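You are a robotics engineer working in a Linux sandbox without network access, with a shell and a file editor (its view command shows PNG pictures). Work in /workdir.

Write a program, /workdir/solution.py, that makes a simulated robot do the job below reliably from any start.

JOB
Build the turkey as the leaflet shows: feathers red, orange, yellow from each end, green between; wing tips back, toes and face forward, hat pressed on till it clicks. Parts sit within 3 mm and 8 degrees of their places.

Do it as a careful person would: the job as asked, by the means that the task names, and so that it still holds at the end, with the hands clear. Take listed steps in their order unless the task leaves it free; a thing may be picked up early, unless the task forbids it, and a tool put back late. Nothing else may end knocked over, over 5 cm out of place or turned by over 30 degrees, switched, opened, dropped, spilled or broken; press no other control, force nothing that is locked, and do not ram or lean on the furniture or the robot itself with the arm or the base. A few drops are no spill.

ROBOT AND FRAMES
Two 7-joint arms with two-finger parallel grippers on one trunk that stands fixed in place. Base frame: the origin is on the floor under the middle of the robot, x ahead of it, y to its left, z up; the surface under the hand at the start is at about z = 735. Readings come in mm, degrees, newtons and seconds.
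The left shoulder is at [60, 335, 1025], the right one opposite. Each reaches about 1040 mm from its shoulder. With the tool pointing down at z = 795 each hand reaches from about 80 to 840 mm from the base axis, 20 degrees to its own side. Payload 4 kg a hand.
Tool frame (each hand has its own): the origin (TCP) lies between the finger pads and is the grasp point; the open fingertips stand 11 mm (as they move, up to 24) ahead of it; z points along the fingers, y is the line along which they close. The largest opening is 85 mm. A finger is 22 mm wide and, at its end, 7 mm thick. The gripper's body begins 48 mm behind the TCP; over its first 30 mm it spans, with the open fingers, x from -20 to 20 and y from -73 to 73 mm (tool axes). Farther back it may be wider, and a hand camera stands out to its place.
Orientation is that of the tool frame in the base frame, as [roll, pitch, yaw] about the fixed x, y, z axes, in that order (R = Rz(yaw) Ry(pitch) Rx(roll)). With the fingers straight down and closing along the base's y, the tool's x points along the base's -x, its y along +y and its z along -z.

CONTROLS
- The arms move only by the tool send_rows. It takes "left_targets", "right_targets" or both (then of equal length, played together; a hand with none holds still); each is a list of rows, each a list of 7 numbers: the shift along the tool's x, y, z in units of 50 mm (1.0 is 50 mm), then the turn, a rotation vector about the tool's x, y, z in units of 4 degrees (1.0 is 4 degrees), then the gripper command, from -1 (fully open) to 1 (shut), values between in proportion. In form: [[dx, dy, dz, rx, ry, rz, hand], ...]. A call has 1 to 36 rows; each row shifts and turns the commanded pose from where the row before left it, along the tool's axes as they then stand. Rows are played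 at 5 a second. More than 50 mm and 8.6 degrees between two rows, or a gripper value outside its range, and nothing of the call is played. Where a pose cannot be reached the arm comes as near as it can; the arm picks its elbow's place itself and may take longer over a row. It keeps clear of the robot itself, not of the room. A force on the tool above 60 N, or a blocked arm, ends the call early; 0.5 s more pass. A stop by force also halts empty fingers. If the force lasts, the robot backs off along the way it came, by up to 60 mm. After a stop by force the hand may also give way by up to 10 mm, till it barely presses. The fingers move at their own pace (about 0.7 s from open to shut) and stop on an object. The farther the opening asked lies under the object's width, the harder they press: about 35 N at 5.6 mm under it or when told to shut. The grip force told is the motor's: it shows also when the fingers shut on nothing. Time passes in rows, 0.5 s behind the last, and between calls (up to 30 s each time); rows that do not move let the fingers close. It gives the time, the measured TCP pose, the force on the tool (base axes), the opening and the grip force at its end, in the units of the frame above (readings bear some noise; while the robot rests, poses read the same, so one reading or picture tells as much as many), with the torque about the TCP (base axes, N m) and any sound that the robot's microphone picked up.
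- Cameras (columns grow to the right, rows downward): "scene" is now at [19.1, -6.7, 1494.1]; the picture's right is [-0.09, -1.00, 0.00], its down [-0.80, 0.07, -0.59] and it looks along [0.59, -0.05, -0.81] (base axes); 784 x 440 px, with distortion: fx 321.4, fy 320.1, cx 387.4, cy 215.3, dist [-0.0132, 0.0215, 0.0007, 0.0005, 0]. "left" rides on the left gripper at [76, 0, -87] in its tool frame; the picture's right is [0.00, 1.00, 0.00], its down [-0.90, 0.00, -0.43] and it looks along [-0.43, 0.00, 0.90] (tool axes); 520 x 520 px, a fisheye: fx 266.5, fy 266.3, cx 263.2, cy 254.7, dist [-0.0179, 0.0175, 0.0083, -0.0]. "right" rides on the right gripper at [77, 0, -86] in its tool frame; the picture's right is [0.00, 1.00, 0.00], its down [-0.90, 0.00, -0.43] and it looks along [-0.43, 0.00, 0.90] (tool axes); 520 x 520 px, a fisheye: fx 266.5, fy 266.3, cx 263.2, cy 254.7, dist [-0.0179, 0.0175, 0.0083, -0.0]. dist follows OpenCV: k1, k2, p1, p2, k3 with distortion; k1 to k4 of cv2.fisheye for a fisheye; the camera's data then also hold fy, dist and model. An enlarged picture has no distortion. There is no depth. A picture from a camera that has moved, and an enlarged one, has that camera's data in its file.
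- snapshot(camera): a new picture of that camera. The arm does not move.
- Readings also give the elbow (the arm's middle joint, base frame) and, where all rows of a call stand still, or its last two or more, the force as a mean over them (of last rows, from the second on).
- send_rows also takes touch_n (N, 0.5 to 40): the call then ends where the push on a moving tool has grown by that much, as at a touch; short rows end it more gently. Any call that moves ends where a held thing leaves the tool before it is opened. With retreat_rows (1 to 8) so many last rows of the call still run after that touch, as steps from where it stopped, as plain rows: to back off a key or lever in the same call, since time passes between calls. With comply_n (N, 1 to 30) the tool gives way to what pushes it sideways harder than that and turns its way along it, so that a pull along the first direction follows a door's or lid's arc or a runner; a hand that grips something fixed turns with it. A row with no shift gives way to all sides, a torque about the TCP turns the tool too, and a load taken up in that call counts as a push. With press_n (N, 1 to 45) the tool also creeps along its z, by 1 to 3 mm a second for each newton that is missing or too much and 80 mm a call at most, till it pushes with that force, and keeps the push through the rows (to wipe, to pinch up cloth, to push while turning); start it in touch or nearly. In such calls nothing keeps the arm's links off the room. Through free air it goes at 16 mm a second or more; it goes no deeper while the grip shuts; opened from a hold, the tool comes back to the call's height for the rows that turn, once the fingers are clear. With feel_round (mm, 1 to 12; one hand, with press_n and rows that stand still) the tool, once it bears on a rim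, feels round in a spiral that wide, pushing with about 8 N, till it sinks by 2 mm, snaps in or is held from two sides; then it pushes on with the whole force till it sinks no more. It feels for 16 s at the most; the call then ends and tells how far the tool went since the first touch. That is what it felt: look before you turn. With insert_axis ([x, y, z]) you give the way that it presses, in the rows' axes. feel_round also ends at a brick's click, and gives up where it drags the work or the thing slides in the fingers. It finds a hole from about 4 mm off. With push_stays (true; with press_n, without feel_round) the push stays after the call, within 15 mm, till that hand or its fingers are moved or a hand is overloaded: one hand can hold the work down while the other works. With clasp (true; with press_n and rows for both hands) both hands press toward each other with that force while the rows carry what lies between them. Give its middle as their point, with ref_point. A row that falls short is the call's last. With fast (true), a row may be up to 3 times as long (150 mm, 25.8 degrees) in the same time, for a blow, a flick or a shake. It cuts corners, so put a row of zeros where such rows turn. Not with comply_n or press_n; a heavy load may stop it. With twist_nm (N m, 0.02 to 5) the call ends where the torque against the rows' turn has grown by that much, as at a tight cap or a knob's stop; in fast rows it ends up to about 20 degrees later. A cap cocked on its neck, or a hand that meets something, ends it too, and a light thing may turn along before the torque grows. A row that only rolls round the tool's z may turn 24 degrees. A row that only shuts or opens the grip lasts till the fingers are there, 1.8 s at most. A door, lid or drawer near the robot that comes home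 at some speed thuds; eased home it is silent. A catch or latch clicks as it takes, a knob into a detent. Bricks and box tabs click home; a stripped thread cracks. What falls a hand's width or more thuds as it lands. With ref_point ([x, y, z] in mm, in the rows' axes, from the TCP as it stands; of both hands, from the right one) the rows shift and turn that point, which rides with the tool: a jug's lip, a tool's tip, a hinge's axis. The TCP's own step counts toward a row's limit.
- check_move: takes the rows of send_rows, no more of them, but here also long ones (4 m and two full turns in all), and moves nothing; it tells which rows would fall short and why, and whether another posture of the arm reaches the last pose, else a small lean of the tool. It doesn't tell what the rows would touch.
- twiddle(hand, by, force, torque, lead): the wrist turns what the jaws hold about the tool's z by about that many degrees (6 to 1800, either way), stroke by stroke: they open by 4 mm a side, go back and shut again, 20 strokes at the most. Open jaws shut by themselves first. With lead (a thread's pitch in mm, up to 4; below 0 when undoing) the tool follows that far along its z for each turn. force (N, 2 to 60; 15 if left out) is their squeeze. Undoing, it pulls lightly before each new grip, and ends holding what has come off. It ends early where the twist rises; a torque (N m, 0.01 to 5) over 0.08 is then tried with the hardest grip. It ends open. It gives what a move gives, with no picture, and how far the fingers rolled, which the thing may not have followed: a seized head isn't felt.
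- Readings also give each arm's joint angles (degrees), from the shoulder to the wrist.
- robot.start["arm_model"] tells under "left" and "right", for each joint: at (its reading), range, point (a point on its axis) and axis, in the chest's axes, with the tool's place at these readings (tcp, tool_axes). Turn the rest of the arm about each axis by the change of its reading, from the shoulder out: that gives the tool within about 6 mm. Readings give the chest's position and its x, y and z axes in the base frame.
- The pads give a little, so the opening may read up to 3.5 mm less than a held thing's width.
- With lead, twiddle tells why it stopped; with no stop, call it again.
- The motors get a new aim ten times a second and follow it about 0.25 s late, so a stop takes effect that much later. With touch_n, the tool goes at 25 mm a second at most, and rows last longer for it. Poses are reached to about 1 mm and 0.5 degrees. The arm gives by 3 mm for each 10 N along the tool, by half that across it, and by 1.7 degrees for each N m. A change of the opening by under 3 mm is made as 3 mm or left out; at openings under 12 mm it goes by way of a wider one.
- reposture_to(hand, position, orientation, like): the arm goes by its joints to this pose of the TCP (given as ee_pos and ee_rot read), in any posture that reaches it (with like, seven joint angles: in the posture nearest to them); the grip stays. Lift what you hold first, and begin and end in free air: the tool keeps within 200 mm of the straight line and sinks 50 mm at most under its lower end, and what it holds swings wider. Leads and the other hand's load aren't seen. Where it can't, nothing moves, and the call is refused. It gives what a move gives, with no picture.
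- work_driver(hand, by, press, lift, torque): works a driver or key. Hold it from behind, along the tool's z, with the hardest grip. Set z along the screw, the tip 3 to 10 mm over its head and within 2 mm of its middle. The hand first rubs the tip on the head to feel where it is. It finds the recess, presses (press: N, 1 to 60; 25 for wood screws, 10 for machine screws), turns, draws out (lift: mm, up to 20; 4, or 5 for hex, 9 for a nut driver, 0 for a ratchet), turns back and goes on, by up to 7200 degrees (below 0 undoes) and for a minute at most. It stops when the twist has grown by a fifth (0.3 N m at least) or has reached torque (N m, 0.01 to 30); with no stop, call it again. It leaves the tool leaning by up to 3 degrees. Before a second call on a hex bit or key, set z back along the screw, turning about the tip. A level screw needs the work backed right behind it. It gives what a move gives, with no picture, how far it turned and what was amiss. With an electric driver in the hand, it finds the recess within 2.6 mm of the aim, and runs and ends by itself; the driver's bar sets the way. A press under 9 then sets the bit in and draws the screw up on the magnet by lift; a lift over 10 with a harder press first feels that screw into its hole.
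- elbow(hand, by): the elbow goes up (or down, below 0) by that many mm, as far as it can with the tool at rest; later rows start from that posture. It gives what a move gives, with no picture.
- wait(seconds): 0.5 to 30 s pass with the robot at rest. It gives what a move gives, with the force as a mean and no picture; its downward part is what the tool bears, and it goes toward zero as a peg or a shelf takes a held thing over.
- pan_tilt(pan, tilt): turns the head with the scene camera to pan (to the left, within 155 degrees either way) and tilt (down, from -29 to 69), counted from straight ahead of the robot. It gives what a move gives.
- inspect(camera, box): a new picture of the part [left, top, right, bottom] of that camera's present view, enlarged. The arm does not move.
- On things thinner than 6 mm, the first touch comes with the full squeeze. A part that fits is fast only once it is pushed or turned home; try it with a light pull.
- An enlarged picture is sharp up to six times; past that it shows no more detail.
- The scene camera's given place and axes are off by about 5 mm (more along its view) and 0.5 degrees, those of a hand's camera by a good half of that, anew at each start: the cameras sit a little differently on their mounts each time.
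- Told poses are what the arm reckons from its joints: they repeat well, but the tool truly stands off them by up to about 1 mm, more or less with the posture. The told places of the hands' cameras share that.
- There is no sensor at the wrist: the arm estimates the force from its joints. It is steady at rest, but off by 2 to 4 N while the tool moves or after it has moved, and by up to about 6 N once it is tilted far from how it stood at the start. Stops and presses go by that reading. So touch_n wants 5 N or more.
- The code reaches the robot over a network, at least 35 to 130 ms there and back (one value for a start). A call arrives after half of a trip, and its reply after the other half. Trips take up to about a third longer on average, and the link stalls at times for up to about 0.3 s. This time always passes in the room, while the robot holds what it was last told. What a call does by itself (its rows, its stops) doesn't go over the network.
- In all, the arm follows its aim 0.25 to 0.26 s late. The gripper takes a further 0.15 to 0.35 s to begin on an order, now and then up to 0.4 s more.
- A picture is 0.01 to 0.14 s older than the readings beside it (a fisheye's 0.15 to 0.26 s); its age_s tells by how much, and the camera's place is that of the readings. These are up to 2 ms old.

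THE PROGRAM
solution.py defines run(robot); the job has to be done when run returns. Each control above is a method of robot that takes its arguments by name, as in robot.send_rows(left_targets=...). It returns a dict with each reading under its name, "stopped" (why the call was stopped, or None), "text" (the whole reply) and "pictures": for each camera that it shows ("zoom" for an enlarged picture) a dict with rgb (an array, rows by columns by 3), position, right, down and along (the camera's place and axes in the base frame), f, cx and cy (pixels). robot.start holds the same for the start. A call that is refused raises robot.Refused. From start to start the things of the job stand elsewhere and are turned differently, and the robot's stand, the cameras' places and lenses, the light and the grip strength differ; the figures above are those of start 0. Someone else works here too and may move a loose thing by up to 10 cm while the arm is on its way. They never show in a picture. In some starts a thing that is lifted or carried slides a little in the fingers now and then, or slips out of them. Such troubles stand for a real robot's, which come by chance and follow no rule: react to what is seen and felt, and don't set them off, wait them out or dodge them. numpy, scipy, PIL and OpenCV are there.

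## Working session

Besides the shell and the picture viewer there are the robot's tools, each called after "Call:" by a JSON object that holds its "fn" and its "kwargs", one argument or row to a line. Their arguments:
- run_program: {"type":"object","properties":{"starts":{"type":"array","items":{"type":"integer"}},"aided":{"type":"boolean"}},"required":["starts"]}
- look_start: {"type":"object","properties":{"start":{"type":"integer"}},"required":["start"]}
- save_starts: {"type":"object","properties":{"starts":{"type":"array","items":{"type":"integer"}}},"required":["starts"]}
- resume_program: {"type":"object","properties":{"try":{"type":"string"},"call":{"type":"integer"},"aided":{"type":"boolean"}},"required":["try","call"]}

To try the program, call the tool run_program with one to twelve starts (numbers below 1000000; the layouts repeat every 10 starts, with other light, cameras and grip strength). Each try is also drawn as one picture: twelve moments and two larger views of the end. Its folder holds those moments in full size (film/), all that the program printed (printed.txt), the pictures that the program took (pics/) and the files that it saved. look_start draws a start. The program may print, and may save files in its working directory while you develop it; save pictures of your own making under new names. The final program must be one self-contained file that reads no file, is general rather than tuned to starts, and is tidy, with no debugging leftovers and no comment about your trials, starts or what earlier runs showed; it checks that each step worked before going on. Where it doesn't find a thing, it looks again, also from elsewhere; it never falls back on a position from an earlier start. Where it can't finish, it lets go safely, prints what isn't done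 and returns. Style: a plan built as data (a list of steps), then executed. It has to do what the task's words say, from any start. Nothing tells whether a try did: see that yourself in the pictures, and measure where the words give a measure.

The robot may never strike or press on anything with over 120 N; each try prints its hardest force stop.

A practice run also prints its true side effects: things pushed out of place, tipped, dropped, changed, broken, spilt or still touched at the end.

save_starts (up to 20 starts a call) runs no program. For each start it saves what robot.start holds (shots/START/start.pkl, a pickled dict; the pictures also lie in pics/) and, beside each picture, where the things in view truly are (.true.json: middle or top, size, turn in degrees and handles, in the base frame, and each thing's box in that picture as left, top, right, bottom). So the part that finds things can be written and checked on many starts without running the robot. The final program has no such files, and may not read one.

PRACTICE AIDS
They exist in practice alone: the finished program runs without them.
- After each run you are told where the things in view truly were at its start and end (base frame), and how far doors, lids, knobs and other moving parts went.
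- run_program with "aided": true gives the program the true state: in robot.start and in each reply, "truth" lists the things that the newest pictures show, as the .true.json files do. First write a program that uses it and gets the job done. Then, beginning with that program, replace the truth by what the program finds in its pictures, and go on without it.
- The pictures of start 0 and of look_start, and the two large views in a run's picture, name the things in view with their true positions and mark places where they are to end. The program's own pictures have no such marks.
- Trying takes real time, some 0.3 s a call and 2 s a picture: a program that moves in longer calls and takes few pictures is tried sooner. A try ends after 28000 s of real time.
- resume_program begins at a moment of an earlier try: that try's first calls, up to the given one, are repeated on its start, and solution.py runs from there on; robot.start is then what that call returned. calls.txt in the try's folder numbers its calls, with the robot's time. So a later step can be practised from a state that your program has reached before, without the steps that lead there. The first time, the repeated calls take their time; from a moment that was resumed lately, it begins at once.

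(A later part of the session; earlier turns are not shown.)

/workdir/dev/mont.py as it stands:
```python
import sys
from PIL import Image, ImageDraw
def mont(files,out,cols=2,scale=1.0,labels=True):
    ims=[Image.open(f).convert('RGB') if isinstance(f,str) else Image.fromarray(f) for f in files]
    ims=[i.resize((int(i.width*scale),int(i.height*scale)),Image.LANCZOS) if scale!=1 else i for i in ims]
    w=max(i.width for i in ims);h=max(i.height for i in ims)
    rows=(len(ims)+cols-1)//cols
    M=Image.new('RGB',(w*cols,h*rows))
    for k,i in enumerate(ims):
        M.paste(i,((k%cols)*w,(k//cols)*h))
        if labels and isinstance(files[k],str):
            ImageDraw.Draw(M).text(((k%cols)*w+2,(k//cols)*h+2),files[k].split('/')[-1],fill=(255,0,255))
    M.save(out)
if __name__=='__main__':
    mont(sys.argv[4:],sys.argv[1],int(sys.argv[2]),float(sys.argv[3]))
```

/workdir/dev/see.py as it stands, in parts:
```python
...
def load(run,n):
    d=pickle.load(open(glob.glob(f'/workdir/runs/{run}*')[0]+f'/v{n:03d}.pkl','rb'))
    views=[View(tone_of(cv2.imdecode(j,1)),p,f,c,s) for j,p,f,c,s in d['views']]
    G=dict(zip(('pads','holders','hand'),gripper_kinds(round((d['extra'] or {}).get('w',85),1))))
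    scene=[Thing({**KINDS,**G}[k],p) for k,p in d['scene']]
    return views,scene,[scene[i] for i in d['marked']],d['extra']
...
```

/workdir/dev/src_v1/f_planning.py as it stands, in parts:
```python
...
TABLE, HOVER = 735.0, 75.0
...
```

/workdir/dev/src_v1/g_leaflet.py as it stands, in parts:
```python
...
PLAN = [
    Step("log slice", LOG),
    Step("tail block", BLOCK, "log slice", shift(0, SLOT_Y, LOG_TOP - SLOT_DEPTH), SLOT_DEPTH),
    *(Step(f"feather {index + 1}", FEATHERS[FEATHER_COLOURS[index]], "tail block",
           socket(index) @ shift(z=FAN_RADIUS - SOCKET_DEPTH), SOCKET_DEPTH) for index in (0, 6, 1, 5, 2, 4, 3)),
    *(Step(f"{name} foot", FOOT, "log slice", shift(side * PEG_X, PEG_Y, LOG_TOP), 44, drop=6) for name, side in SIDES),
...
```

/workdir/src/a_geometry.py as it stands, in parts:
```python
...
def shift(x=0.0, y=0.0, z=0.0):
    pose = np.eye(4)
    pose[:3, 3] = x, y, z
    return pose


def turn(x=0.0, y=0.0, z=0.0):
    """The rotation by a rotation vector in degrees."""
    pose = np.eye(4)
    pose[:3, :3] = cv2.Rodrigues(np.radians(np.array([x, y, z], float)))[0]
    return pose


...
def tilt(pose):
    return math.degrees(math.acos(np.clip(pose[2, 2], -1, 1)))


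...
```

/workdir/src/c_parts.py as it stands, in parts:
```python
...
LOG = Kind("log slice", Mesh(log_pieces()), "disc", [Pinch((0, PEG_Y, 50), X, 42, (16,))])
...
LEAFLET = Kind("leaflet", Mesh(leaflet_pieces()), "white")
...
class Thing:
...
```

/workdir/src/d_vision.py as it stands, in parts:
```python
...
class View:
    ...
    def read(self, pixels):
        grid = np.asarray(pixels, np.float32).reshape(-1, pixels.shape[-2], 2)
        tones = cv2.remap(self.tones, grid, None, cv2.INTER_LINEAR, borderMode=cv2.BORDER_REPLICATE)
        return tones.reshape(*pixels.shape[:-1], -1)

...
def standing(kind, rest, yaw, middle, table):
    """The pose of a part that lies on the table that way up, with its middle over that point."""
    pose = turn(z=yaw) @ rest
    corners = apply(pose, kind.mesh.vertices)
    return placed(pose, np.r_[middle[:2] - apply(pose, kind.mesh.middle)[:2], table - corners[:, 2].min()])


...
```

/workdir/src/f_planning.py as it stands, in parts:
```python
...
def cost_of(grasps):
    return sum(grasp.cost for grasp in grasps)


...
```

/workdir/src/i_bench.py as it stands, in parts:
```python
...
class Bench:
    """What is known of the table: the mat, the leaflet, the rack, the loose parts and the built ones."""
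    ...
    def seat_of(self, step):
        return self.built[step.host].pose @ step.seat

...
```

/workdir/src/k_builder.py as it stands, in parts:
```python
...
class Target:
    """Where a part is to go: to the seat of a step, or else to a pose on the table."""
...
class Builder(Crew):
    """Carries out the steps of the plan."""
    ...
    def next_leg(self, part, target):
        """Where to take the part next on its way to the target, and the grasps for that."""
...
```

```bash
                if len(grasps) > 2:
                    self.hand_over(*grasps[1:3])
                arm, clicks, (_, direction, depth) = grasps[-1].arm, self.link.clicks, self.goal_of(leg)
                self.travel(arm, shift(*-direction * (depth + STANDOFF)) @ grasps[-1].tool)
                self.insert(arm, leg)
                if leg.step and leg.step.clicks:
                    self.press(arm, leg, clicks)
                self.release(arm)
                if leg is target:
                    return arm
        raise Setback(f"no hold gets the {part.kind.name} to its place")

    def tap(self, part, step):
        """Pushes a part that hangs short of its seat home with the tips of the shut fingers; gives the arm."""
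        seat = self.bench.seat_of(step)
        direction, point = seat[:3, :3] @ step.push, apply(seat, step.tap)
        tips, around = np.concatenate([kind.mesh.vertices for kind in gripper_kinds(0)[:2]]), clouds(self.bench.without(part))
        options = []
        for arm, azimuth, lean in itertools.product(self.arms, range(0, 360, 90), (30, 45)):
            tool = tool_pose((0, 0, 0), heading(seat) + azimuth, lean * np.cross(-UP, direction)[:2])
            ahead = apply(tool, tips) @ direction
            tool = placed(tool, point + 1.5 * direction - apply(tool, tips[ahead > ahead.max() - 0.4]).mean(0))
            options.append((min(arm.slack(tool) / 4, room(around, tool, gripper_boxes(0)).min()), arm, tool))
        _, arm, tool = max(options, key=lambda option: option[0])
        before = shift(*-direction * (step.depth + STANDOFF)) @ tool
        arm.opening = 0
        self.travel(arm, before)
        arm.play(arm.glide(before, tool, 0.07), touch_n=8)
        arm.opening = 30
        arm.move(shift(*-direction * 15) @ tool, before @ shift(z=-30), pace=0.4)
        return arm

    # --- the steps

    def check(self, arm, part, step):
        """Finds how a part that was just let go sits on the turkey."""
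        views, scene = self.views_of(arm, part.middle)
        if self.measure(part, views, scene, part.pose, (1.5, 1.5, 1.5, 3, 3, 3), (4, 4, 4, 8, 8, 8), True) < SEEN:
            raise Lost(part, "does not show at its place")
        if part.kind.has_face and faces_away(part, views, scene):
            part.pose = part.pose @ turn(z=180)

    def lay_log(self, log):
        """Clears the site and sets the log down there."""
        bench = self.bench
        for part in bench.in_the_way(bench.site):
            if part in bench.loose and part not in bench.rack:
                arm = min(self.arms[::-1], key=lambda arm: norm(part.middle - arm.shoulder) > 650)
                self.bring(part, Target(pose=standing(part.kind, np.eye(4), heading(part.pose), bench.free_spot(part, [arm]), TABLE)))
        arm = self.bring(log, Target(pose=bench.site))
        self.locate(arm, log)
        self.tie_head(arm, log)

    def build_in(self, part, step):
        """Brings a part to its seat unless it is there already, and makes sure that it sits well."""
        def hangs():
            short, beside, angle = self.bench.misfit(part, step)
            return step.tap and 1.2 < short < step.depth and beside < 4 and angle < 15

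        def seated():
            short, beside, angle = self.bench.misfit(part, step)
            return math.hypot(short, beside) < 2.5 and angle < 6.5

        if step.clicks or not (seated() or hangs()):
            arm = self.bring(part, Target(step))
            part.pose = shift(z=-step.drop) @ part.pose @ nudge(step.sag)
            self.check(arm, part, step)
        for _ in range(2):
            if hangs():
                arm = self.tap(part, step)
                part.pose = self.bench.seat_of(step) @ nudge(step.sag)
                self.check(arm, part, step)
        if not seated():
            raise Setback(f"the {step.name} is not in its place")

    def do(self, step):
        bench = self.bench
        if not any(thing.kind is step.kind for thing in bench.loose) and not self.seek(step.kind):
            raise LookupError(f"the {step.name} is nowhere to be seen")
        aim = (bench.seat_of(step) if step.host else bench.site)[:3, 3]
        part = min((thing for thing in bench.loose if thing.kind is step.kind), key=lambda thing: norm(thing.middle - aim))
        if step.host:
            self.build_in(part, step)
        else:
            self.lay_log(part)
        bench.loose.remove(part)
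        bench.built[step.name] = part

    def look_over(self):
        """Inspects the turkey. Parts that are amiss and can be got at count as not built; gives the names of the others."""
        bench, stuck = self.bench, []
        for step, part in reversed(self.inspect().items()):
            if step.under in bench.built or len(bench.carried_by(step.name)) > 1:
                stuck.append(step.name)
            else:
                bench.last_loss = bench.built.pop(step.name).middle
                bench.loose += [part] if part else []
        return stuck

    def free_hands(self):
        """Puts down whatever is held and takes both arms out of the way."""
        for arm in sorted(self.arms, key=lambda arm: bool(arm.load)):
            if arm.load:
                self.put_down(arm)
            elif not arm.parked and arm.slack(arm.pose @ shift(z=-50)) > 0:
                arm.play(arm.glide(arm.pose, arm.pose @ shift(z=-50), 0.4))
            self.park(arm)

    def recover(self):
        self.free_hands()
        for arm in self.arms:
            self.stow(arm)
        self.bench.review(self.overview())
        if len(self.bench.built) > 1:
            self.look_over()

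    def work(self):
        """Does the first step that isn't done, again and again; gives the names of what is not as it should be."""
        setbacks, shaken = 0, False
        while setbacks < MOST_SETBACKS:
            try:
                if not self.bench or self.bench.site is None:
                    self.take_stock()
                elif shaken:
                    self.recover()
                shaken = False
                for step in PLAN:
                    if step.name not in self.bench.built:
                        self.do(step)
                stuck = self.look_over()
                if len(self.bench.built) == len(PLAN):
                    return stuck
            except Setback as setback:
                print(f"Setback: {setback}.")
                if isinstance(setback, Lost):
                    self.bench.forget(setback.part)
                shaken = True
            setbacks += 1
        return []


def run(robot):
    builder, amiss = Builder(robot), []
    try:
        amiss = builder.work()
    except LookupError as reason:
        print(f"Stopped: {reason}.")
    finally:
        for _ in range(3):
            with contextlib.suppress(Setback):
                builder.free_hands()
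    amiss += [step.name for step in PLAN if step.name not in builder.bench.built]
    print(f"Not done: {', '.join(amiss)}." if amiss else "The turkey is built.")
E
PYTHONPATH=dev python - <<'E'
from ed import *
sub('a','import functools\n','import contextlib\nimport functools\n')
sub('e','''    def posture(self, poses):''','''    def wrist(self, poses):
        return poses[..., :3, 3] - self.hand * poses[..., :3, 2]

    def posture(self, poses):''')
sub('e','''        along = poses[..., :3, 2]
        span = poses[..., :3, 3] - self.hand * along - self.shoulder
''','''        along, span = poses[..., :3, 2], self.wrist(poses) - self.shoulder
''')
sub('e','poses[..., 0, 3] - self.hand * poses[..., 0, 2] - self.shoulder[0]','self.wrist(poses)[..., 0] - self.shoulder[0]')
sub('f','def hands_clear(give, take, relative):','def hands_clear(give, take, relative, least):')
sub('f','boxes, 6).min() < 5 for','boxes, 6).min() < least for')
sub('f','hands_clear(give, take, relative):\n                if','hands_clear(give, take, relative, 5):\n                if')
E
cat dev/t_plan.py; ls dev/*.pkl | head -30 | tr '\n' ' '
```

```text
exec(open('/workdir/dev/lib.py').read())
class R: pass
r=R();r.start=pickle.load(open('/workdir/shots/0/start.pkl','rb'))
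link=Link(r);arms=[Arm(link,s) for s in ('left','right')]
site=shift(430,-20,735)@turn(z=float(sys.argv[1]))
built={'log slice':Thing(LOG,site)}
for st in PLAN[1:]:
    if 'feath' in st.name: built[st.name]=Thing(st.kind,built[st.host].pose@st.seat);continue
    goal=built[st.host].pose@st.seat;t0=time.time();H=holds_of(st.kind);t1=time.time()
    out=[]
    for arm in arms:
        B=Berth(arm,st.kind,shift(z=st.drop)@goal,-goal[:3,:3]@st.push*(st.depth+25),6,list(built.values()))
        S=Berth(arm,st.kind,shift(520,200*arm.outward,735 if 'feather' not in st.name else 740)@turn(z=-90),(0,0,25),14,[])
        T=best_transfer(S,B)
        if not T: out.append('none');continue
        az,ln=azimuth_and_lean(inverse(site)@T.end);hold=inverse(shift(z=st.drop)@goal)@T.end;sp=np.minimum(room(B.around,T.end,gripper_boxes(T.width)),room(B.around,T.end,gripper_boxes(T.width+6)))
        out.append(f"{arm.side[0]} c={T.cost:.1f} w={T.width} az={az:.0f} lean={ln.round()} tip={(hold@[0,0,fingertip(T.width),1])[:3].round()} sp={sp[:4].min():.1f},{sp[4:12].min():.1f},{sp[12:].min():.0f} n={B.checked.sum()}")
    print(st.name,len(H.costs),f'{t1-t0:.1f} {time.time()-t1:.1f}s',*out,sep=' | ')
    built[st.name]=Thing(st.kind,goal)
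dev/lay0.pkl dev/lay1.pkl dev/lay2.pkl dev/lay3.pkl dev/lay4.pkl dev/lay5.pkl dev/lay6.pkl dev/lay7.pkl dev/lay8.pkl dev/lay9.pkl dev/mat0.pkl dev/mat1.pkl dev/mat2.pkl dev/mat3.pkl dev/mat4.pkl dev/mat5.pkl dev/mat6.pkl dev/mat7.pkl dev/mat8.pkl dev/mat9.pkl dev/sf2.pkl dev/sf3.pkl dev/sf4.pkl 
```

```bash
cd /workdir && cat > dev/t_plan.py <<'E'
exec(open('/workdir/dev/lib.py').read())
class R: pass
r=R();r.start=pickle.load(open('/workdir/shots/0/start.pkl','rb'))
B=Builder(r);b=B.bench=Bench.__new__(Bench)
b.mat=pickle.load(open('/workdir/dev/mat0.pkl','rb'));b.leaflet=Thing(LEAFLET,shift(950,50,735)@turn(z=-90));b.rack=[];b.loose=[]
b.site=shift(430,-20,735)@turn(z=-108)
rng=np.random.default_rng(int(sys.argv[2]) if len(sys.argv)>2 else 0)
for n in eval(sys.argv[1]):
    st=PLAN[n];b.built={'log slice':Thing(LOG,b.site)}
    for s in PLAN[1:n]: b.built[s.name]=Thing(s.kind,b.seat_of(s))
    for rest,firm in st.kind.rests:
        if firm<4 or (tilt(rest)<1 and 'feath' in st.name): continue
        out=[];t0=time.time()
        for rep in range(2):
            part=Thing(st.kind,standing(st.kind,rest,rng.uniform(0,360),np.array([rng.uniform(450,750),rng.choice([-1,1])*rng.uniform(200,300)]),TABLE));b.loose=[part];T=Target(st);o=''
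            for k in range(5):
                try: leg,g=B.next_leg(part,T)
                except Setback: o+='FAIL';break
                o+=f"{''.join(x.arm.side[0] for x in g[::2])}{cost_of(g):.0f}/w{g[0].width:.0f}"+('' if leg is T else f'>t{tilt(leg.pose):.0f} ')
                if leg is T: break
                part.pose=leg.pose
            else: o+='LOOP'
            out.append(o)
        print(st.name,np.round(-rest[2,:3],1),out,f'{time.time()-t0:.0f}s',flush=True)
E
(python dev/t_plan.py "[1,2,6,8,9,11]" > /tmp/a.txt 2>&1 & python dev/t_plan.py "[13,14,15,16,17,18]" > /tmp/b.txt 2>&1; wait); cat /tmp/a.txt /tmp/b.txt
```

```text
tail block [-0. -0. -1.] ['r0/w24', 'r1/w24'] 1s
tail block [-0. -1. -0.] ['lr2/w56', 'lr2/w56'] 3s
tail block [-0.8 -0.  -0.6] ['l2/w24', 'l2/w24'] 0s
tail block [-0. -0.  1.] ['rl3/w24', 'lr4/w24'] 1s
tail block [ 0.4 -0.   0.9] ['lr2/w24', 'lr4/w24'] 1s
tail block [ 0.7 -0.   0.7] ['lr1/w24', 'lr1/w24'] 1s
tail block [ 1.  -0.   0.2] ['l5/w24', 'l5/w24'] 0s
feather 1 [-0. -1. -0.] ['rl1/w12', 'rl1/w12'] 2s
feather 1 [ 1.  -0.  -0.1] ['l1/w6', 'l1/w6'] 0s
feather 3 [-0. -1. -0.] ['lr1/w12', 'lr1/w12'] 2s
feather 3 [ 1.  -0.  -0.1] ['r4/w6', 'l2/w6'] 0s
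feather 4 [-0. -1. -0.] ['rl2/w12', 'rl1/w12'] 2s
feather 4 [ 1.  -0.  -0.1] ['l5/w6', 'lr1/w6'] 1s
right foot [ 0.  0. -1.] ['r1/w22', 'l1/w22'] 1s
right foot [-1.   0.1 -0. ] ['r2/w10>t90 lr3/w10', 'r2/w10>t90 lr3/w10'] 25s
right foot [-0.4 -0.9 -0. ] ['r6/w22>t0 r0/w22', 'l7/w22>t0 l1/w22'] 4s
right foot [ 0.  1. -0.] ['r9/w28>t0 r1/w22', 'l8/w28>t0 l1/w22'] 4s
right bead [-0. -0. -1.] ['r0/w22', 'r0/w22'] 3s
right bead [ 0.1  1.  -0. ] ['r6/w22>t0 r0/w22', 'r9/w22'] 20s
body [-0. -0. -1.] ['r1/w12', 'r5/w12'] 2s
body [ 0.  1. -0.] ['lr2/w58', 'l7/w12'] 5s
body [-0. -1. -0.] ['l6/w12>t0 l1/w12', 'l11/w12>t0 l1/w12'] 3s
body [ 0.8 -0.  -0.6] ['l2/w36>t0 r1/w12', 'l4/w12'] 2s
body [-0.8 -0.  -0.6] ['l4/w12', 'l4/w12'] 0s
body [ 0.8 -0.   0.7] ['lr1/w36', 'lr1/w36'] 5s
body [-0.8 -0.   0.7] ['lr1/w36', 'rl1/w36'] 5s
body [ 0. -0.  1.] ['rl4/w36', 'rl4/w58'] 5s
right wing [-0. -0. -1.] ['l1/w12>t0 r0/w12>t0 r0/w12>t0 r0/w12>t0 r0/w12>t0 LOOP', 'r0/w12>t0 r0/w12>t0 r0/w12>t0 r0/w12>t0 r0/w12>t0 LOOP'] 18s
right wing [1. 0. 0.] ['l7/w54>t0 r0/w12>t0 r0/w12>t0 r0/w12>t0 r0/w12>t0 LOOP', 'l8/w54>t0 r0/w12>t0 r0/w12>t0 r0/w12>t0 r0/w12>t0 LOOP'] 16s
right wing [-1.  0.  0.] ['r2/w33>t90 r2/w33>t90 r2/w33>t90 r2/w33>t90 r2/w33>t90 LOOP', 'r2/w33>t90 r2/w33>t90 r2/w33>t90 r2/w33>t90 r2/w33>t90 LOOP'] 15s
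right wing [0.  0.2 1. ] ['r1/w12>t167 r0/w12>t167 r0/w12>t167 r0/w12>t167 r0/w12>t167 LOOP', 'l7/w12>t90 l4/w12>t0 r0/w12>t0 r0/w12>t0 r0/w12>t0 LOOP'] 16s
right wing [-0. -1. -0.] ['l6/w12>t0 r0/w12>t0 r0/w12>t0 r0/w12>t0 r0/w12>t0 LOOP', 'l1/w12>t55 l1/w12>t0 r0/w12>t0 r0/w12>t0 r0/w12>t0 LOOP'] 16s
right wing [-0.  -0.8 -0.6] ['r2/w12>t0 r0/w12>t0 r0/w12>t0 r0/w12>t0 r0/w12>t0 LOOP', 'l1/w12>t0 r0/w12>t0 r0/w12>t0 r0/w12>t0 r0/w12>t0 LOOP'] 16s
left wing [-0. -0. -1.] ['r0/w12>t0 r0/w12>t0 r0/w12>t0 r0/w12>t0 r0/w12>t0 LOOP', 'r0/w12>t0 r0/w12>t0 r0/w12>t0 r0/w12>t0 r0/w12>t0 LOOP'] 16s
left wing [1. 0. 0.] ['l7/w54>t0 r0/w12>t0 r0/w12>t0 r0/w12>t0 r0/w12>t0 LOOP', 'l7/w54>t0 r0/w12>t0 r0/w12>t0 r0/w12>t0 r0/w12>t0 LOOP'] 17s
left wing [-1.  0.  0.] ['r2/w33>t90 r2/w33>t90 r2/w33>t90 r2/w33>t90 r2/w33>t90 LOOP', 'l2/w54>t90 r2/w33>t90 r2/w33>t90 r2/w33>t90 r2/w33>t90 LOOP'] 16s
left wing [0.  0.2 1. ] ['r0/w12>t167 r0/w12>t167 r0/w12>t167 r0/w12>t167 r0/w12>t167 LOOP', 'r0/w12>t167 r0/w12>t167 r0/w12>t167 r0/w12>t167 r0/w12>t167 LOOP'] 17s
left wing [-0. -1. -0.] ['r6/w12>t0 r0/w12>t0 r0/w12>t0 r0/w12>t0 r0/w12>t0 LOOP', 'r4/w12>t0 r0/w12>t0 r0/w12>t0 r0/w12>t0 r0/w12>t0 LOOP'] 17s
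left wing [-0.  -0.8 -0.6] ['l2/w12>t0 r0/w12>t0 r0/w12>t0 r0/w12>t0 r0/w12>t0 LOOP', 'r2/w12>t0 r0/w12>t0 r0/w12>t0 r0/w12>t0 r0/w12>t0 LOOP'] 17s
collar [-0.  0. -1.] ['r0/w43', 'l1/w43'] 1s
collar [ 0.7 -0.7 -0. ] ['r16/w43', 'l7/w43'] 9s
collar [ 1.   0.3 -0. ] ['l12/w43', 'lr0/w43'] 9s
head [-0. -0. -1.] ['r0/w38', 'l0/w38'] 0s
head [ 0.  1. -0.] ['l5/w38>t0 l0/w38', 'l11/w38>t0 r0/w38'] 2s
head [ 1.  -0.  -0.2] ['l6/w26>t0 l0/w38', 'l7/w26>t0 l0/w38'] 1s
head [-1.  -0.  -0.2] ['r7/w26>t0 r1/w38', 'lr2/w26'] 1s
head [ 0.5 -0.9 -0.1] ['l9/w38>t0 l0/w38', 'l5/w26>t70 l3/w38'] 1s
head [-0.5 -0.9 -0.1] ['l6/w38>t0 l0/w38', 'l8/w38>t0 l0/w38'] 1s
head [-0.  -0.9 -0.3] ['l3/w38>t0 l0/w38', 'r8/w38'] 0s
head [-0.  -0.9  0.5] ['l1/w38>t70 l3/w38>t0 l0/w38', 'rl3/w26'] 3s
hat [-0. -0. -1.] ['r1/w26', 'l1/w26'] 2s
hat [ 0. -0.  1.] ['lr4/w40', 'lr4/w40'] 6s
hat [-0.9 -0.4  0.3] ['lr1/w40', 'l7/w26>t0 l1/w26'] 5s
```

```bash
cd /workdir && wc -l src/*.py && cat src/a_geometry.py src/b_mesh.py src/c_parts.py
```

```text
    86 src/a_geometry.py
   158 src/b_mesh.py
   211 src/c_parts.py
   369 src/d_vision.py
   193 src/e_arm.py
   239 src/f_planning.py
    42 src/g_leaflet.py
   101 src/h_eyes.py
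   191 src/i_bench.py
   217 src/j_crew.py
   393 src/k_builder.py
  2200 total
"""Builds the table turkey as its leaflet shows.

Every part is a small polygon model.  Parts are found by matching the models' edges to
camera pictures, carried over on paths that are checked against the arm's joints and the
things on the table, lined up with their places by eye, and pushed home by feel.
Lengths are in mm, angles in degrees; a pose is a 4 x 4 matrix.
"""
import contextlib
import functools
import itertools
import math
import re
from dataclasses import dataclass, field, replace

import cv2
import numpy as np
from scipy.spatial import ConvexHull, cKDTree
from scipy.spatial.transform import Rotation

# ----------------------------------------------------------------------------- poses

UP = np.array([0.0, 0.0, 1.0])


def shift(x=0.0, y=0.0, z=0.0):
    pose = np.eye(4)
    pose[:3, 3] = x, y, z
    return pose


def turn(x=0.0, y=0.0, z=0.0):
    """The rotation by a rotation vector in degrees."""
    pose = np.eye(4)
    pose[:3, :3] = cv2.Rodrigues(np.radians(np.array([x, y, z], float)))[0]
    return pose


def nudge(vector):
    """The pose made of a shift and a rotation vector."""
    return shift(*vector[:3]) @ turn(*vector[3:])


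def difference(start, end):
    """The nudge, in the axes of start, that leads to end."""
    step = inverse(start) @ end
    return np.r_[step[:3, 3], Rotation.from_matrix(step[:3, :3]).as_rotvec(degrees=True)]


def inverse(pose):
    back = np.eye(4)
    back[:3, :3] = pose[:3, :3].T
    back[:3, 3] = -pose[:3, :3].T @ pose[:3, 3]
    return back


def apply(pose, points):
    return np.asarray(points, float) @ pose[:3, :3].T + pose[:3, 3]


def placed(pose, position):
    """The pose's orientation at another position."""
    moved = pose.copy()
    moved[:3, 3] = position
    return moved


def tilt(pose):
    return math.degrees(math.acos(np.clip(pose[2, 2], -1, 1)))


def heading(pose):
    return math.degrees(math.atan2(pose[1, 0], pose[0, 0]))


def wrap(angle):
    return (angle + 180.0) % 360.0 - 180.0


def norm(vectors):
    return np.linalg.norm(vectors, axis=-1)


def unit(vectors):
    return vectors / np.maximum(norm(vectors), 1e-12)[..., None]


# ----------------------------------------------------------------------------- polygon models

UNKNOWN = (math.nan,) * 3
COLOURS = {"mat": (172, 190, 160), "disc": (234, 211, 158), "wood": (210, 175, 115), "bark": (96, 72, 51),
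           "brown": (127, 82, 55), "tan": (171, 122, 68), "cream": (223, 215, 180), "white": (220, 219, 206),
           "red": (170, 50, 38), "orange": (208, 106, 38), "yellow": (222, 182, 45), "green": (98, 128, 55),
           "black": (50, 48, 45), "steel": (120, 120, 115), "hole": (55, 31, 19), "shade": (130, 122, 99),
           "ochre": (110, 80, 15), "rust": (110, 45, 12), "any": UNKNOWN}
TONE_AXES = np.array([[1 / 3, 1 / 3, 1 / 3], [0.7, -0.7, 0.0], [0.25, 0.25, -0.5]], np.float32)


def tone_of(rgb):
    """Lightness, redness and yellowness on a log scale, where a change of light is a mere offset."""
    return np.log(np.asarray(rgb, np.float32) + 20) @ TONE_AXES.T


def triangulate(points, normal):
    """Cuts a plane polygon into triangles by clipping ears."""
    def left_of(a, b, c):
        return np.cross(points[b] - points[a], points[c] - points[a]) @ normal

    rest, triangles = list(range(len(points))), []
    while len(rest) > 3:
        for k in range(len(rest)):
            a, b, c = rest[k - 2], rest[k - 1], rest[k]
            others = [i for i in rest if i not in (a, b, c)]
            covered = (left_of(a, b, others) > 0) & (left_of(b, c, others) > 0) & (left_of(c, a, others) > 0)
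            if left_of(a, b, c) >= 0 and not covered.any():
                break
        triangles.append((a, b, c))
        rest.remove(b)
    return triangles + [tuple(rest)]


def loft(rings, colour):
    """A solid through a stack of polygons, each counter-clockwise seen from the next."""
    rings = np.array(rings, float)
    count, n = rings.shape[:2]
    faces = [[r * n + i, r * n + (i + 1) % n, (r + 1) * n + (i + 1) % n, (r + 1) * n + i]
             for r in range(count - 1) for i in range(n)]
    faces += [list(range(n - 1, -1, -1)), list(range((count - 1) * n, count * n))]
    return rings.reshape(-1, 3), faces, colour


def level(outline, z):
    return [(x, y, z) for x, y in outline]


def prism(outline, low, high, colour):
    return loft([level(outline, low), level(outline, high)], colour)


def patch(outline, z, colour):
    """A flat mark that faces up: a hole's mouth or paint."""
    return np.array(level(outline, z + 0.02)), [list(range(len(outline)))], colour


def moved(piece, pose):
    return (apply(pose, piece[0]), *piece[1:])


def circle(radius, x=0.0, y=0.0, n=24):
    return [(x + radius * math.cos(a), y + radius * math.sin(a)) for a in np.arange(n) * 2 * math.pi / n]


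def rectangle(width, depth, x=0.0, y=0.0):
    return [(x + i * width / 2, y + j * depth / 2) for i, j in ((-1, -1), (1, -1), (1, 1), (-1, 1))]


def mirrored(half):
    """A whole outline from its right half, given from the bottom up."""
    return list(half) + [(-x, y) for x, y in reversed(half) if x > 0]


def lathe(profile, colour, n=24):
    return loft([level(circle(radius, n=n), z) for radius, z in profile], colour)


def slab(outline, thickness, colour):
    """An outline in x and z, cut from a board."""
    return moved(prism(outline, -thickness / 2, thickness / 2, colour), turn(90))


def painted(outline, depth, colour):
    """A mark in x and z on the face at y = -depth."""
    return moved(patch(outline, depth, colour), turn(90))


def box(low, high, colour):
    (x, y, _), (width, depth, _) = np.add(low, high) / 2, np.subtract(high, low)
    return prism(rectangle(width, depth, x, y), low[2], high[2], colour)


def square_peg(width, depth, low, high, chamfer, colour):
    tip = rectangle(width - 2 * chamfer, depth - 2 * chamfer)
    return loft([level(rectangle(width, depth), low), level(rectangle(width, depth), high - chamfer),
                 level(tip, high)], colour)


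class Mesh:
    """Pieces joined into one rigid model, with the edges that can show in a picture."""

    def __init__(self, pieces):
        self.pieces, self.vertices = pieces, np.concatenate([piece[0] for piece in pieces])
        normals, colours, triangles, owners, edges, first = [], [], [], [], {}, 0
        for points, faces, colour in pieces:
            for face in faces:
                corners = points[face]
                normal = unit(np.cross(corners, np.roll(corners, -1, 0)).sum(0))
                index = [first + i for i in face]
                for triangle in triangulate(corners, normal):
                    triangles.append([index[i] for i in triangle])
                    owners.append(len(normals))
                for a, b in zip(index, index[1:] + index[:1]):
                    edges.setdefault((min(a, b), max(a, b)), []).append(len(normals))
                normals.append(normal)
                colours.append(colour)
            first += len(points)
        self.normals, self.colours = np.array(normals), np.array(colours)
        self.tones = np.array([tone_of(COLOURS[colour]) for colour in colours])
        self.triangles, self.owners = np.array(triangles), np.array(owners)
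        self.edges = np.array(list(edges))
        self.sides = np.array([(faces[0], faces[-1]) for faces in edges.values()])
        self.rims = self.sides[:, 0] == self.sides[:, 1]
        self.creases = (self.normals[self.sides[:, 0]] * self.normals[self.sides[:, 1]]).sum(1) < 0.6
        self.rough = (self.colours[self.sides] == "bark").any(1)
        low, high = self.vertices.min(0), self.vertices.max(0)
        self.middle, self.size = (low + high) / 2, high - low
        self.radius = norm(self.vertices - self.middle).max()

    def depths(self, eye, rays):
        """How far along each unit ray from the eye the model is first met, and on which face."""
        depth, face = np.full(len(rays), np.inf), np.zeros(len(rays), int)
        centre = self.middle - eye
        near = np.flatnonzero((rays @ centre) ** 2 > centre @ centre - self.radius ** 2)
        if len(near):
            corners = self.vertices[self.triangles] - eye
            offsets = (corners[:, 0] * self.normals[self.owners]).sum(1)
            front = offsets < -1e-6
            corners, offsets, owners = corners[front], offsets[front], self.owners[front]
            walls = np.cross(corners, np.roll(corners, 1, 1))
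            inside = np.all([rays[near] @ walls[:, k].T >= 0 for k in range(3)], 0)
            hits = np.where(inside, offsets / np.minimum(rays[near] @ self.normals[owners].T, -1e-12), np.inf)
            if len(owners):
                depth[near], face[near] = hits.min(1), owners[hits.argmin(1)]
        return depth, face

    def surface(self, spacing):
        """Points all over the model, about that far apart."""
        points = [self.vertices]
        for a, b, c in self.vertices[self.triangles]:
            n = math.ceil(max(norm(b - a), norm(c - a), norm(c - b)) / spacing * 1.5)
            u, v = (grid.ravel() / n for grid in np.mgrid[:n + 1, :n + 1])
            points.append((a + np.outer(u, b - a) + np.outer(v, c - a))[u + v <= 1.0001])
        points = np.concatenate(points)
        return points[np.unique(np.round(points / spacing), axis=0, return_index=True)[1]]


# ----------------------------------------------------------------------------- the kit
# Each part stands on z = 0 and faces -y, as it does in the finished turkey.

LOG_TOP, PEG_X, PEG_Y, SLOT_Y, SLOT_DEPTH = 22.0, 17.0, -17.7, 46.3, 12.0
FAN_CENTRE, FAN_RADIUS, FAN_STEP, SOCKET_DEPTH = 52.0, 56.0, 22.0, 16.0
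RACK_TOP, RACK_FLOOR = 21.0, 5.0
RACK_SLOTS = [(-44, -28), (0, -28), (44, -28), (-66, 28), (-22, 28), (22, 28), (66, 28)]
FEATHER_COLOURS = ["red", "orange", "yellow", "green", "yellow", "orange", "red"]
LEAFLET_SIZE, LEAFLET_LEAN = (422.0, 301.0), 30.0


def socket(index):
    """The axes of a socket of the tail block, with their origin in the middle of the fan."""
    return shift(z=FAN_CENTRE) @ turn(y=(3 - index) * FAN_STEP)


def log_pieces():
    peg = lathe([(4, LOG_TOP), (4, 64.8), (2.8, 66)], "wood", 16)
    return [prism(circle(84, n=36), 0, LOG_TOP, "bark"), patch(circle(80.4, n=60), LOG_TOP, "disc"),
            patch(rectangle(56.8, 24.8, y=SLOT_Y), LOG_TOP + 0.02, "hole"),
            moved(peg, shift(-PEG_X, PEG_Y)), moved(peg, shift(PEG_X, PEG_Y))]


def block_pieces():
    arc = [(FAN_RADIUS * math.sin(a), FAN_CENTRE + FAN_RADIUS * math.cos(a))
           for a in np.radians(np.linspace(88, 0, 17))]
    mouth = patch(rectangle(12.5, 6.5), FAN_RADIUS, "hole")
    return [slab(mirrored([(27, 0), (28, 1), (28, 14), (50, 33.5)] + arc), 24, "brown"),
            *(moved(mouth, socket(index)) for index in range(7))]


def feather_pieces(colour):
    half = [(5.2, 0), (6, 1), (6, 20), (10.5, 38.5), (13, 54), (13.9, 66), (12.4, 77), (8, 88), (0, 96)]
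    return [slab(mirrored(half), 6, colour)]


def rack_pieces():
    return [prism(rectangle(175, 91), 0, RACK_TOP, "wood")]


def full_rack_pieces():
    feather, = feather_pieces("orange")
    return rack_pieces() + [moved(feather, shift(x, y, RACK_FLOOR)) for x, y in RACK_SLOTS]


def foot_pieces():
    half = [(0, -35.4), (0.8, -35), (5, -25.1), (13.2, -30.3), (13.9, -29.5), (11, -8), (11, 5), (6, 11)]
    return [prism(mirrored(half), 0, 10, "orange"), patch(circle(4.6), 10, "rust"),
            moved(patch(circle(4.6), 0, "rust"), turn(180))]


def bead_pieces():
    profile = [(8.55, 0), (10, 2), (11.05, 5), (11.05, 13), (10, 16), (8.55, 18)]
    return [lathe(profile, "yellow"), patch(circle(4.6), 18, "ochre"),
            moved(patch(circle(4.6), 0, "ochre"), turn(180))]


def body_pieces():
    side_peg = square_peg(8, 8, 29, 44, 1.2, "wood")
    belly = [(18.2 * x, 26.6 + 20.4 * z) for x, z in circle(1, n=32)]
    return [slab(mirrored([(25.5, 0), (29, 7), (29, 41.5), (24.9, 50.2), (16.8, 56)]), 36, "brown"),
            square_peg(12, 12, 56, 78, 1.2, "wood"), painted(belly, 18.1, "cream"),
            *(moved(side_peg, shift(z=30) @ turn(y=angle)) for angle in (-90, 90))]


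def wing_pieces():
    outline = [(-8, 0), (24, 0), (38, 8.7), (38.6, 10), (30.5, 13), (34.9, 19), (35, 20.1), (24, 22),
               (25.6, 26.8), (25.7, 28.1), (4, 33), (-9, 31), (-15, 23), (-15, 10)]
    hole = painted(rectangle(8.9, 8.9, y=18), 6, "shade")
    return [moved(piece, turn(z=90)) for piece in (slab(outline, 12, "cream"), hole, moved(hole, turn(z=180)))]


def collar_pieces():
    scallop = [(16 + 6.2 * math.cos(a), 6.2 * math.sin(a)) for a in np.radians([-57, -28.5, 0, 28.5])]
    outline = np.concatenate([apply(turn(z=30 * k), level(scallop, 0))[:, :2] for k in range(12)])
    return [prism(outline, 0, 8, "white"), patch(rectangle(13, 13), 8, "shade"),
            moved(patch(rectangle(13, 13), 0, "shade"), turn(180))]


def head_pieces():
    half = [(13, 0), (13, 21.1), (16, 24.7), (18.6, 30), (19, 36.4), (18, 41.4), (15.1, 46.9), (10.3, 51)]
    beak = loft([level(circle(5, y=31, n=4), 13), level(circle(1, y=31, n=4), 23.7)], "yellow")
    eyes = [painted(circle(radius, x, 40.25, 16), depth, colour) for x in (-7.5, 7.5)
            for radius, depth, colour in ((4.77, 13.5, "white"), (2.4, 13.8, "black"))]
    return [slab(mirrored(half), 26, "tan"), lathe([(3, 51), (3, 58.8), (1.8, 60)], "wood", 16),
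            moved(beak, turn(90)), *eyes]


def hat_pieces():
    return [lathe([(20, 0), (20, 3.5)], "black"), lathe([(13, 3.5), (13, 10)], "orange"),
            lathe([(12.95, 10), (11.5, 28)], "black")]


def leaflet_pieces():
    width, height = LEAFLET_SIZE
    return [moved(box((-width / 2, 0, 0), (width / 2, 2, height), "white"), turn(-LEAFLET_LEAN))]


def spun(count, flip=None):
    """The poses that leave a shape as it was: turns about z, and each of them turned over."""
    turns = [turn(z=360 * k / count) for k in range(count)]
    return turns + ([pose @ shift(z=flip) @ turn(y=180) for pose in turns] if flip else [])


@dataclass
class Pinch:
    """A line through two opposite faces of a part, and how far the fingertips may reach past it, best first."""
    centre: tuple
    axis: tuple
    width: float
    bites: tuple
    cost: float = 0.0
    angles: tuple = tuple(range(0, 360, 5))
    offsets: tuple = (0, -7, 7)


@dataclass(eq=False)
class Kind:
    """A sort of thing. Its pinches serve to build it in, its spares only to get it up when it lies otherwise."""
    name: str
    mesh: Mesh
    colour: str
    pinches: list = field(default_factory=list)
    spares: list = field(default_factory=list)
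    twins: list = field(default_factory=lambda: spun(1))
    has_face: bool = False

    def cloud(self):
        return self.mesh.surface(min(2.0 + self.mesh.radius / 40, 8.0))

    def rests(self):
        """The ways in which it can lie on a table, each with the tilt that would topple it; upright first."""
        centre, found, rests = self.cloud.mean(0), [], []
        for plane in np.unique(ConvexHull(self.mesh.vertices).equations.round(4), axis=0):
            pose = np.eye(4)
            pose[:3, :3] = Rotation.align_vectors([-UP], [plane[:3]])[0].as_matrix()
            foot = apply(pose, self.mesh.vertices[self.mesh.vertices @ plane[:3] + plane[3] > -0.1] - centre)
            margin = cv2.pointPolygonTest(cv2.convexHull(foot[:, :2].astype(np.float32)), (0, 0), True)
            found.append((pose, math.degrees(math.atan2(margin, -foot[0, 2]))))
        for pose, firmness in sorted(found, key=lambda rest: (tilt(rest[0]) > 1, -rest[1])):
            if firmness > 0 and all((other @ twin)[2] @ pose[2] < 0.95 for other, _ in rests for twin in self.twins):
                rests.append((pose, firmness))
        return rests

    def nearest(self, pose, like):
        """Of the poses that look the same as this one, the one that is turned most like another."""
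        poses = pose @ np.array(self.twins)
        return poses[(poses[:, :3, :3] * like[:3, :3]).sum((1, 2)).argmax()]


X, Y, Z = np.eye(3)
LOG = Kind("log slice", Mesh(log_pieces()), "disc", [Pinch((0, PEG_Y, 50), X, 42, (16,))])
BLOCK = Kind("tail block", Mesh(block_pieces()), "brown", [Pinch((0, 0, 84), Y, 24, (18,))],
             [Pinch((0, 0, 7), X, 56, (10, 6)), Pinch((0, 0, 24), Y, 24, (16,)), Pinch((32, 0, 52), Y, 24, (16,))],
             spun(2))
FEATHERS = {colour: Kind(f"{colour} feather", Mesh(feather_pieces(colour)), colour,
                         [Pinch((0, 0, 68), Y, 6, (14, 8)), Pinch((0, 0, 76), Y, 6, (12, 7), 0.7)],
                         [Pinch((0, 0, 8), X, 12, (1.5, 0)), Pinch((0, 0, 64), X, 27.8, (1.5, 0), 1),
                          Pinch((0, 0, 12), Y, 6, (6,)), Pinch((0, 0, 42), Y, 6, (8,))], spun(2))
            for colour in ("red", "orange", "yellow", "green")}
FOOT = Kind("foot", Mesh(foot_pieces()), "orange",
            [Pinch((0, 2, 5), X, 22, (2.5, 1)), Pinch((0, -12.2, 5), Y, 46.4, (2.5, 1), 2)],
            [Pinch((0, -22, 5), Z, 10, (6,)), Pinch((0, -27, 5), X, 27.8, (2.5, 1))], spun(1, flip=10))
BEAD = Kind("bead", Mesh(bead_pieces()), "yellow", [Pinch((0, 0, 9), X, 22.1, (5, 2, 0))],
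            [Pinch((0, 0, 12), X, 22.1, (1,)), Pinch((0, 0, 9), Z, 18, (5,))], spun(24, flip=18))
BODY = Kind("body", Mesh(body_pieces()), "brown",
            [Pinch((0, 0, 67), X, 12, (9, 5)), Pinch((0, 0, 67), Y, 12, (9, 5), 0.5),
             Pinch((0, 0, 40), Y, 36, (14,))],
            [Pinch((0, 0, 13), X, 58, (10, 5)), Pinch((0, 0, 20), Y, 36, (14,))], has_face=True)
WING = Kind("wing", Mesh(wing_pieces()), "cream",
            [Pinch((0, 8, 18), X, 12, (10,)), Pinch((0, 35.5, 17), X, 12, (0,), angles=(7,), offsets=(0,))],
            [Pinch((0, 11.8, 13), Y, 53.6, (4, 1, -2)), Pinch((0, 4, 16.5), Z, 33, (4, 2))])
COLLAR = Kind("collar", Mesh(collar_pieces()), "white",
              [Pinch((0, 0, 4), apply(turn(z=angle), X), 43.3, (2, 1)) for angle in (15, 45, 75)],
              [Pinch((16, 0, 4), Z, 8, (4,)), Pinch((11, 11, 4), Z, 8, (4,))], spun(4, flip=8))
HEAD = Kind("head", Mesh(head_pieces()), "tan", [Pinch((0, 0, 34), X, 38, (10, 6))],
            [Pinch((0, 0, 10), X, 26, (8, 4)), Pinch((0, 0, 13), Y, 26, (8, 4))], has_face=True)
HAT = Kind("hat", Mesh(hat_pieces()), "black", [Pinch((0, 0, 8), X, 26, (3, 1))],
           [Pinch((0, 0, 2), X, 40, (6, 3)), Pinch((0, 0, 17), X, 25.5, (4, 0))], spun(24))
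RACK = Kind("rack", Mesh(rack_pieces()), "wood")
FULL_RACK = Kind("rack", Mesh(full_rack_pieces()), "wood")
LEAFLET = Kind("leaflet", Mesh(leaflet_pieces()), "white")


@dataclass(eq=False)
class Thing:
    kind: Kind
    pose: np.ndarray

    @property
    def middle(self):
        return apply(self.pose, self.kind.mesh.middle)

    @property
    def cloud(self):
        return apply(self.pose, self.kind.cloud)

    @property
    def upright(self):
        return min(tilt(self.pose @ twin) for twin in self.kind.twins) < 3


def joined(things):
    """The things as one, with the pose of the first."""
    first = things[0]
    pieces = [moved(piece, inverse(first.pose) @ thing.pose) for thing in things for piece in thing.kind.mesh.pieces]
    return Thing(Kind(first.kind.name, Mesh(pieces), first.kind.colour), first.pose)
```

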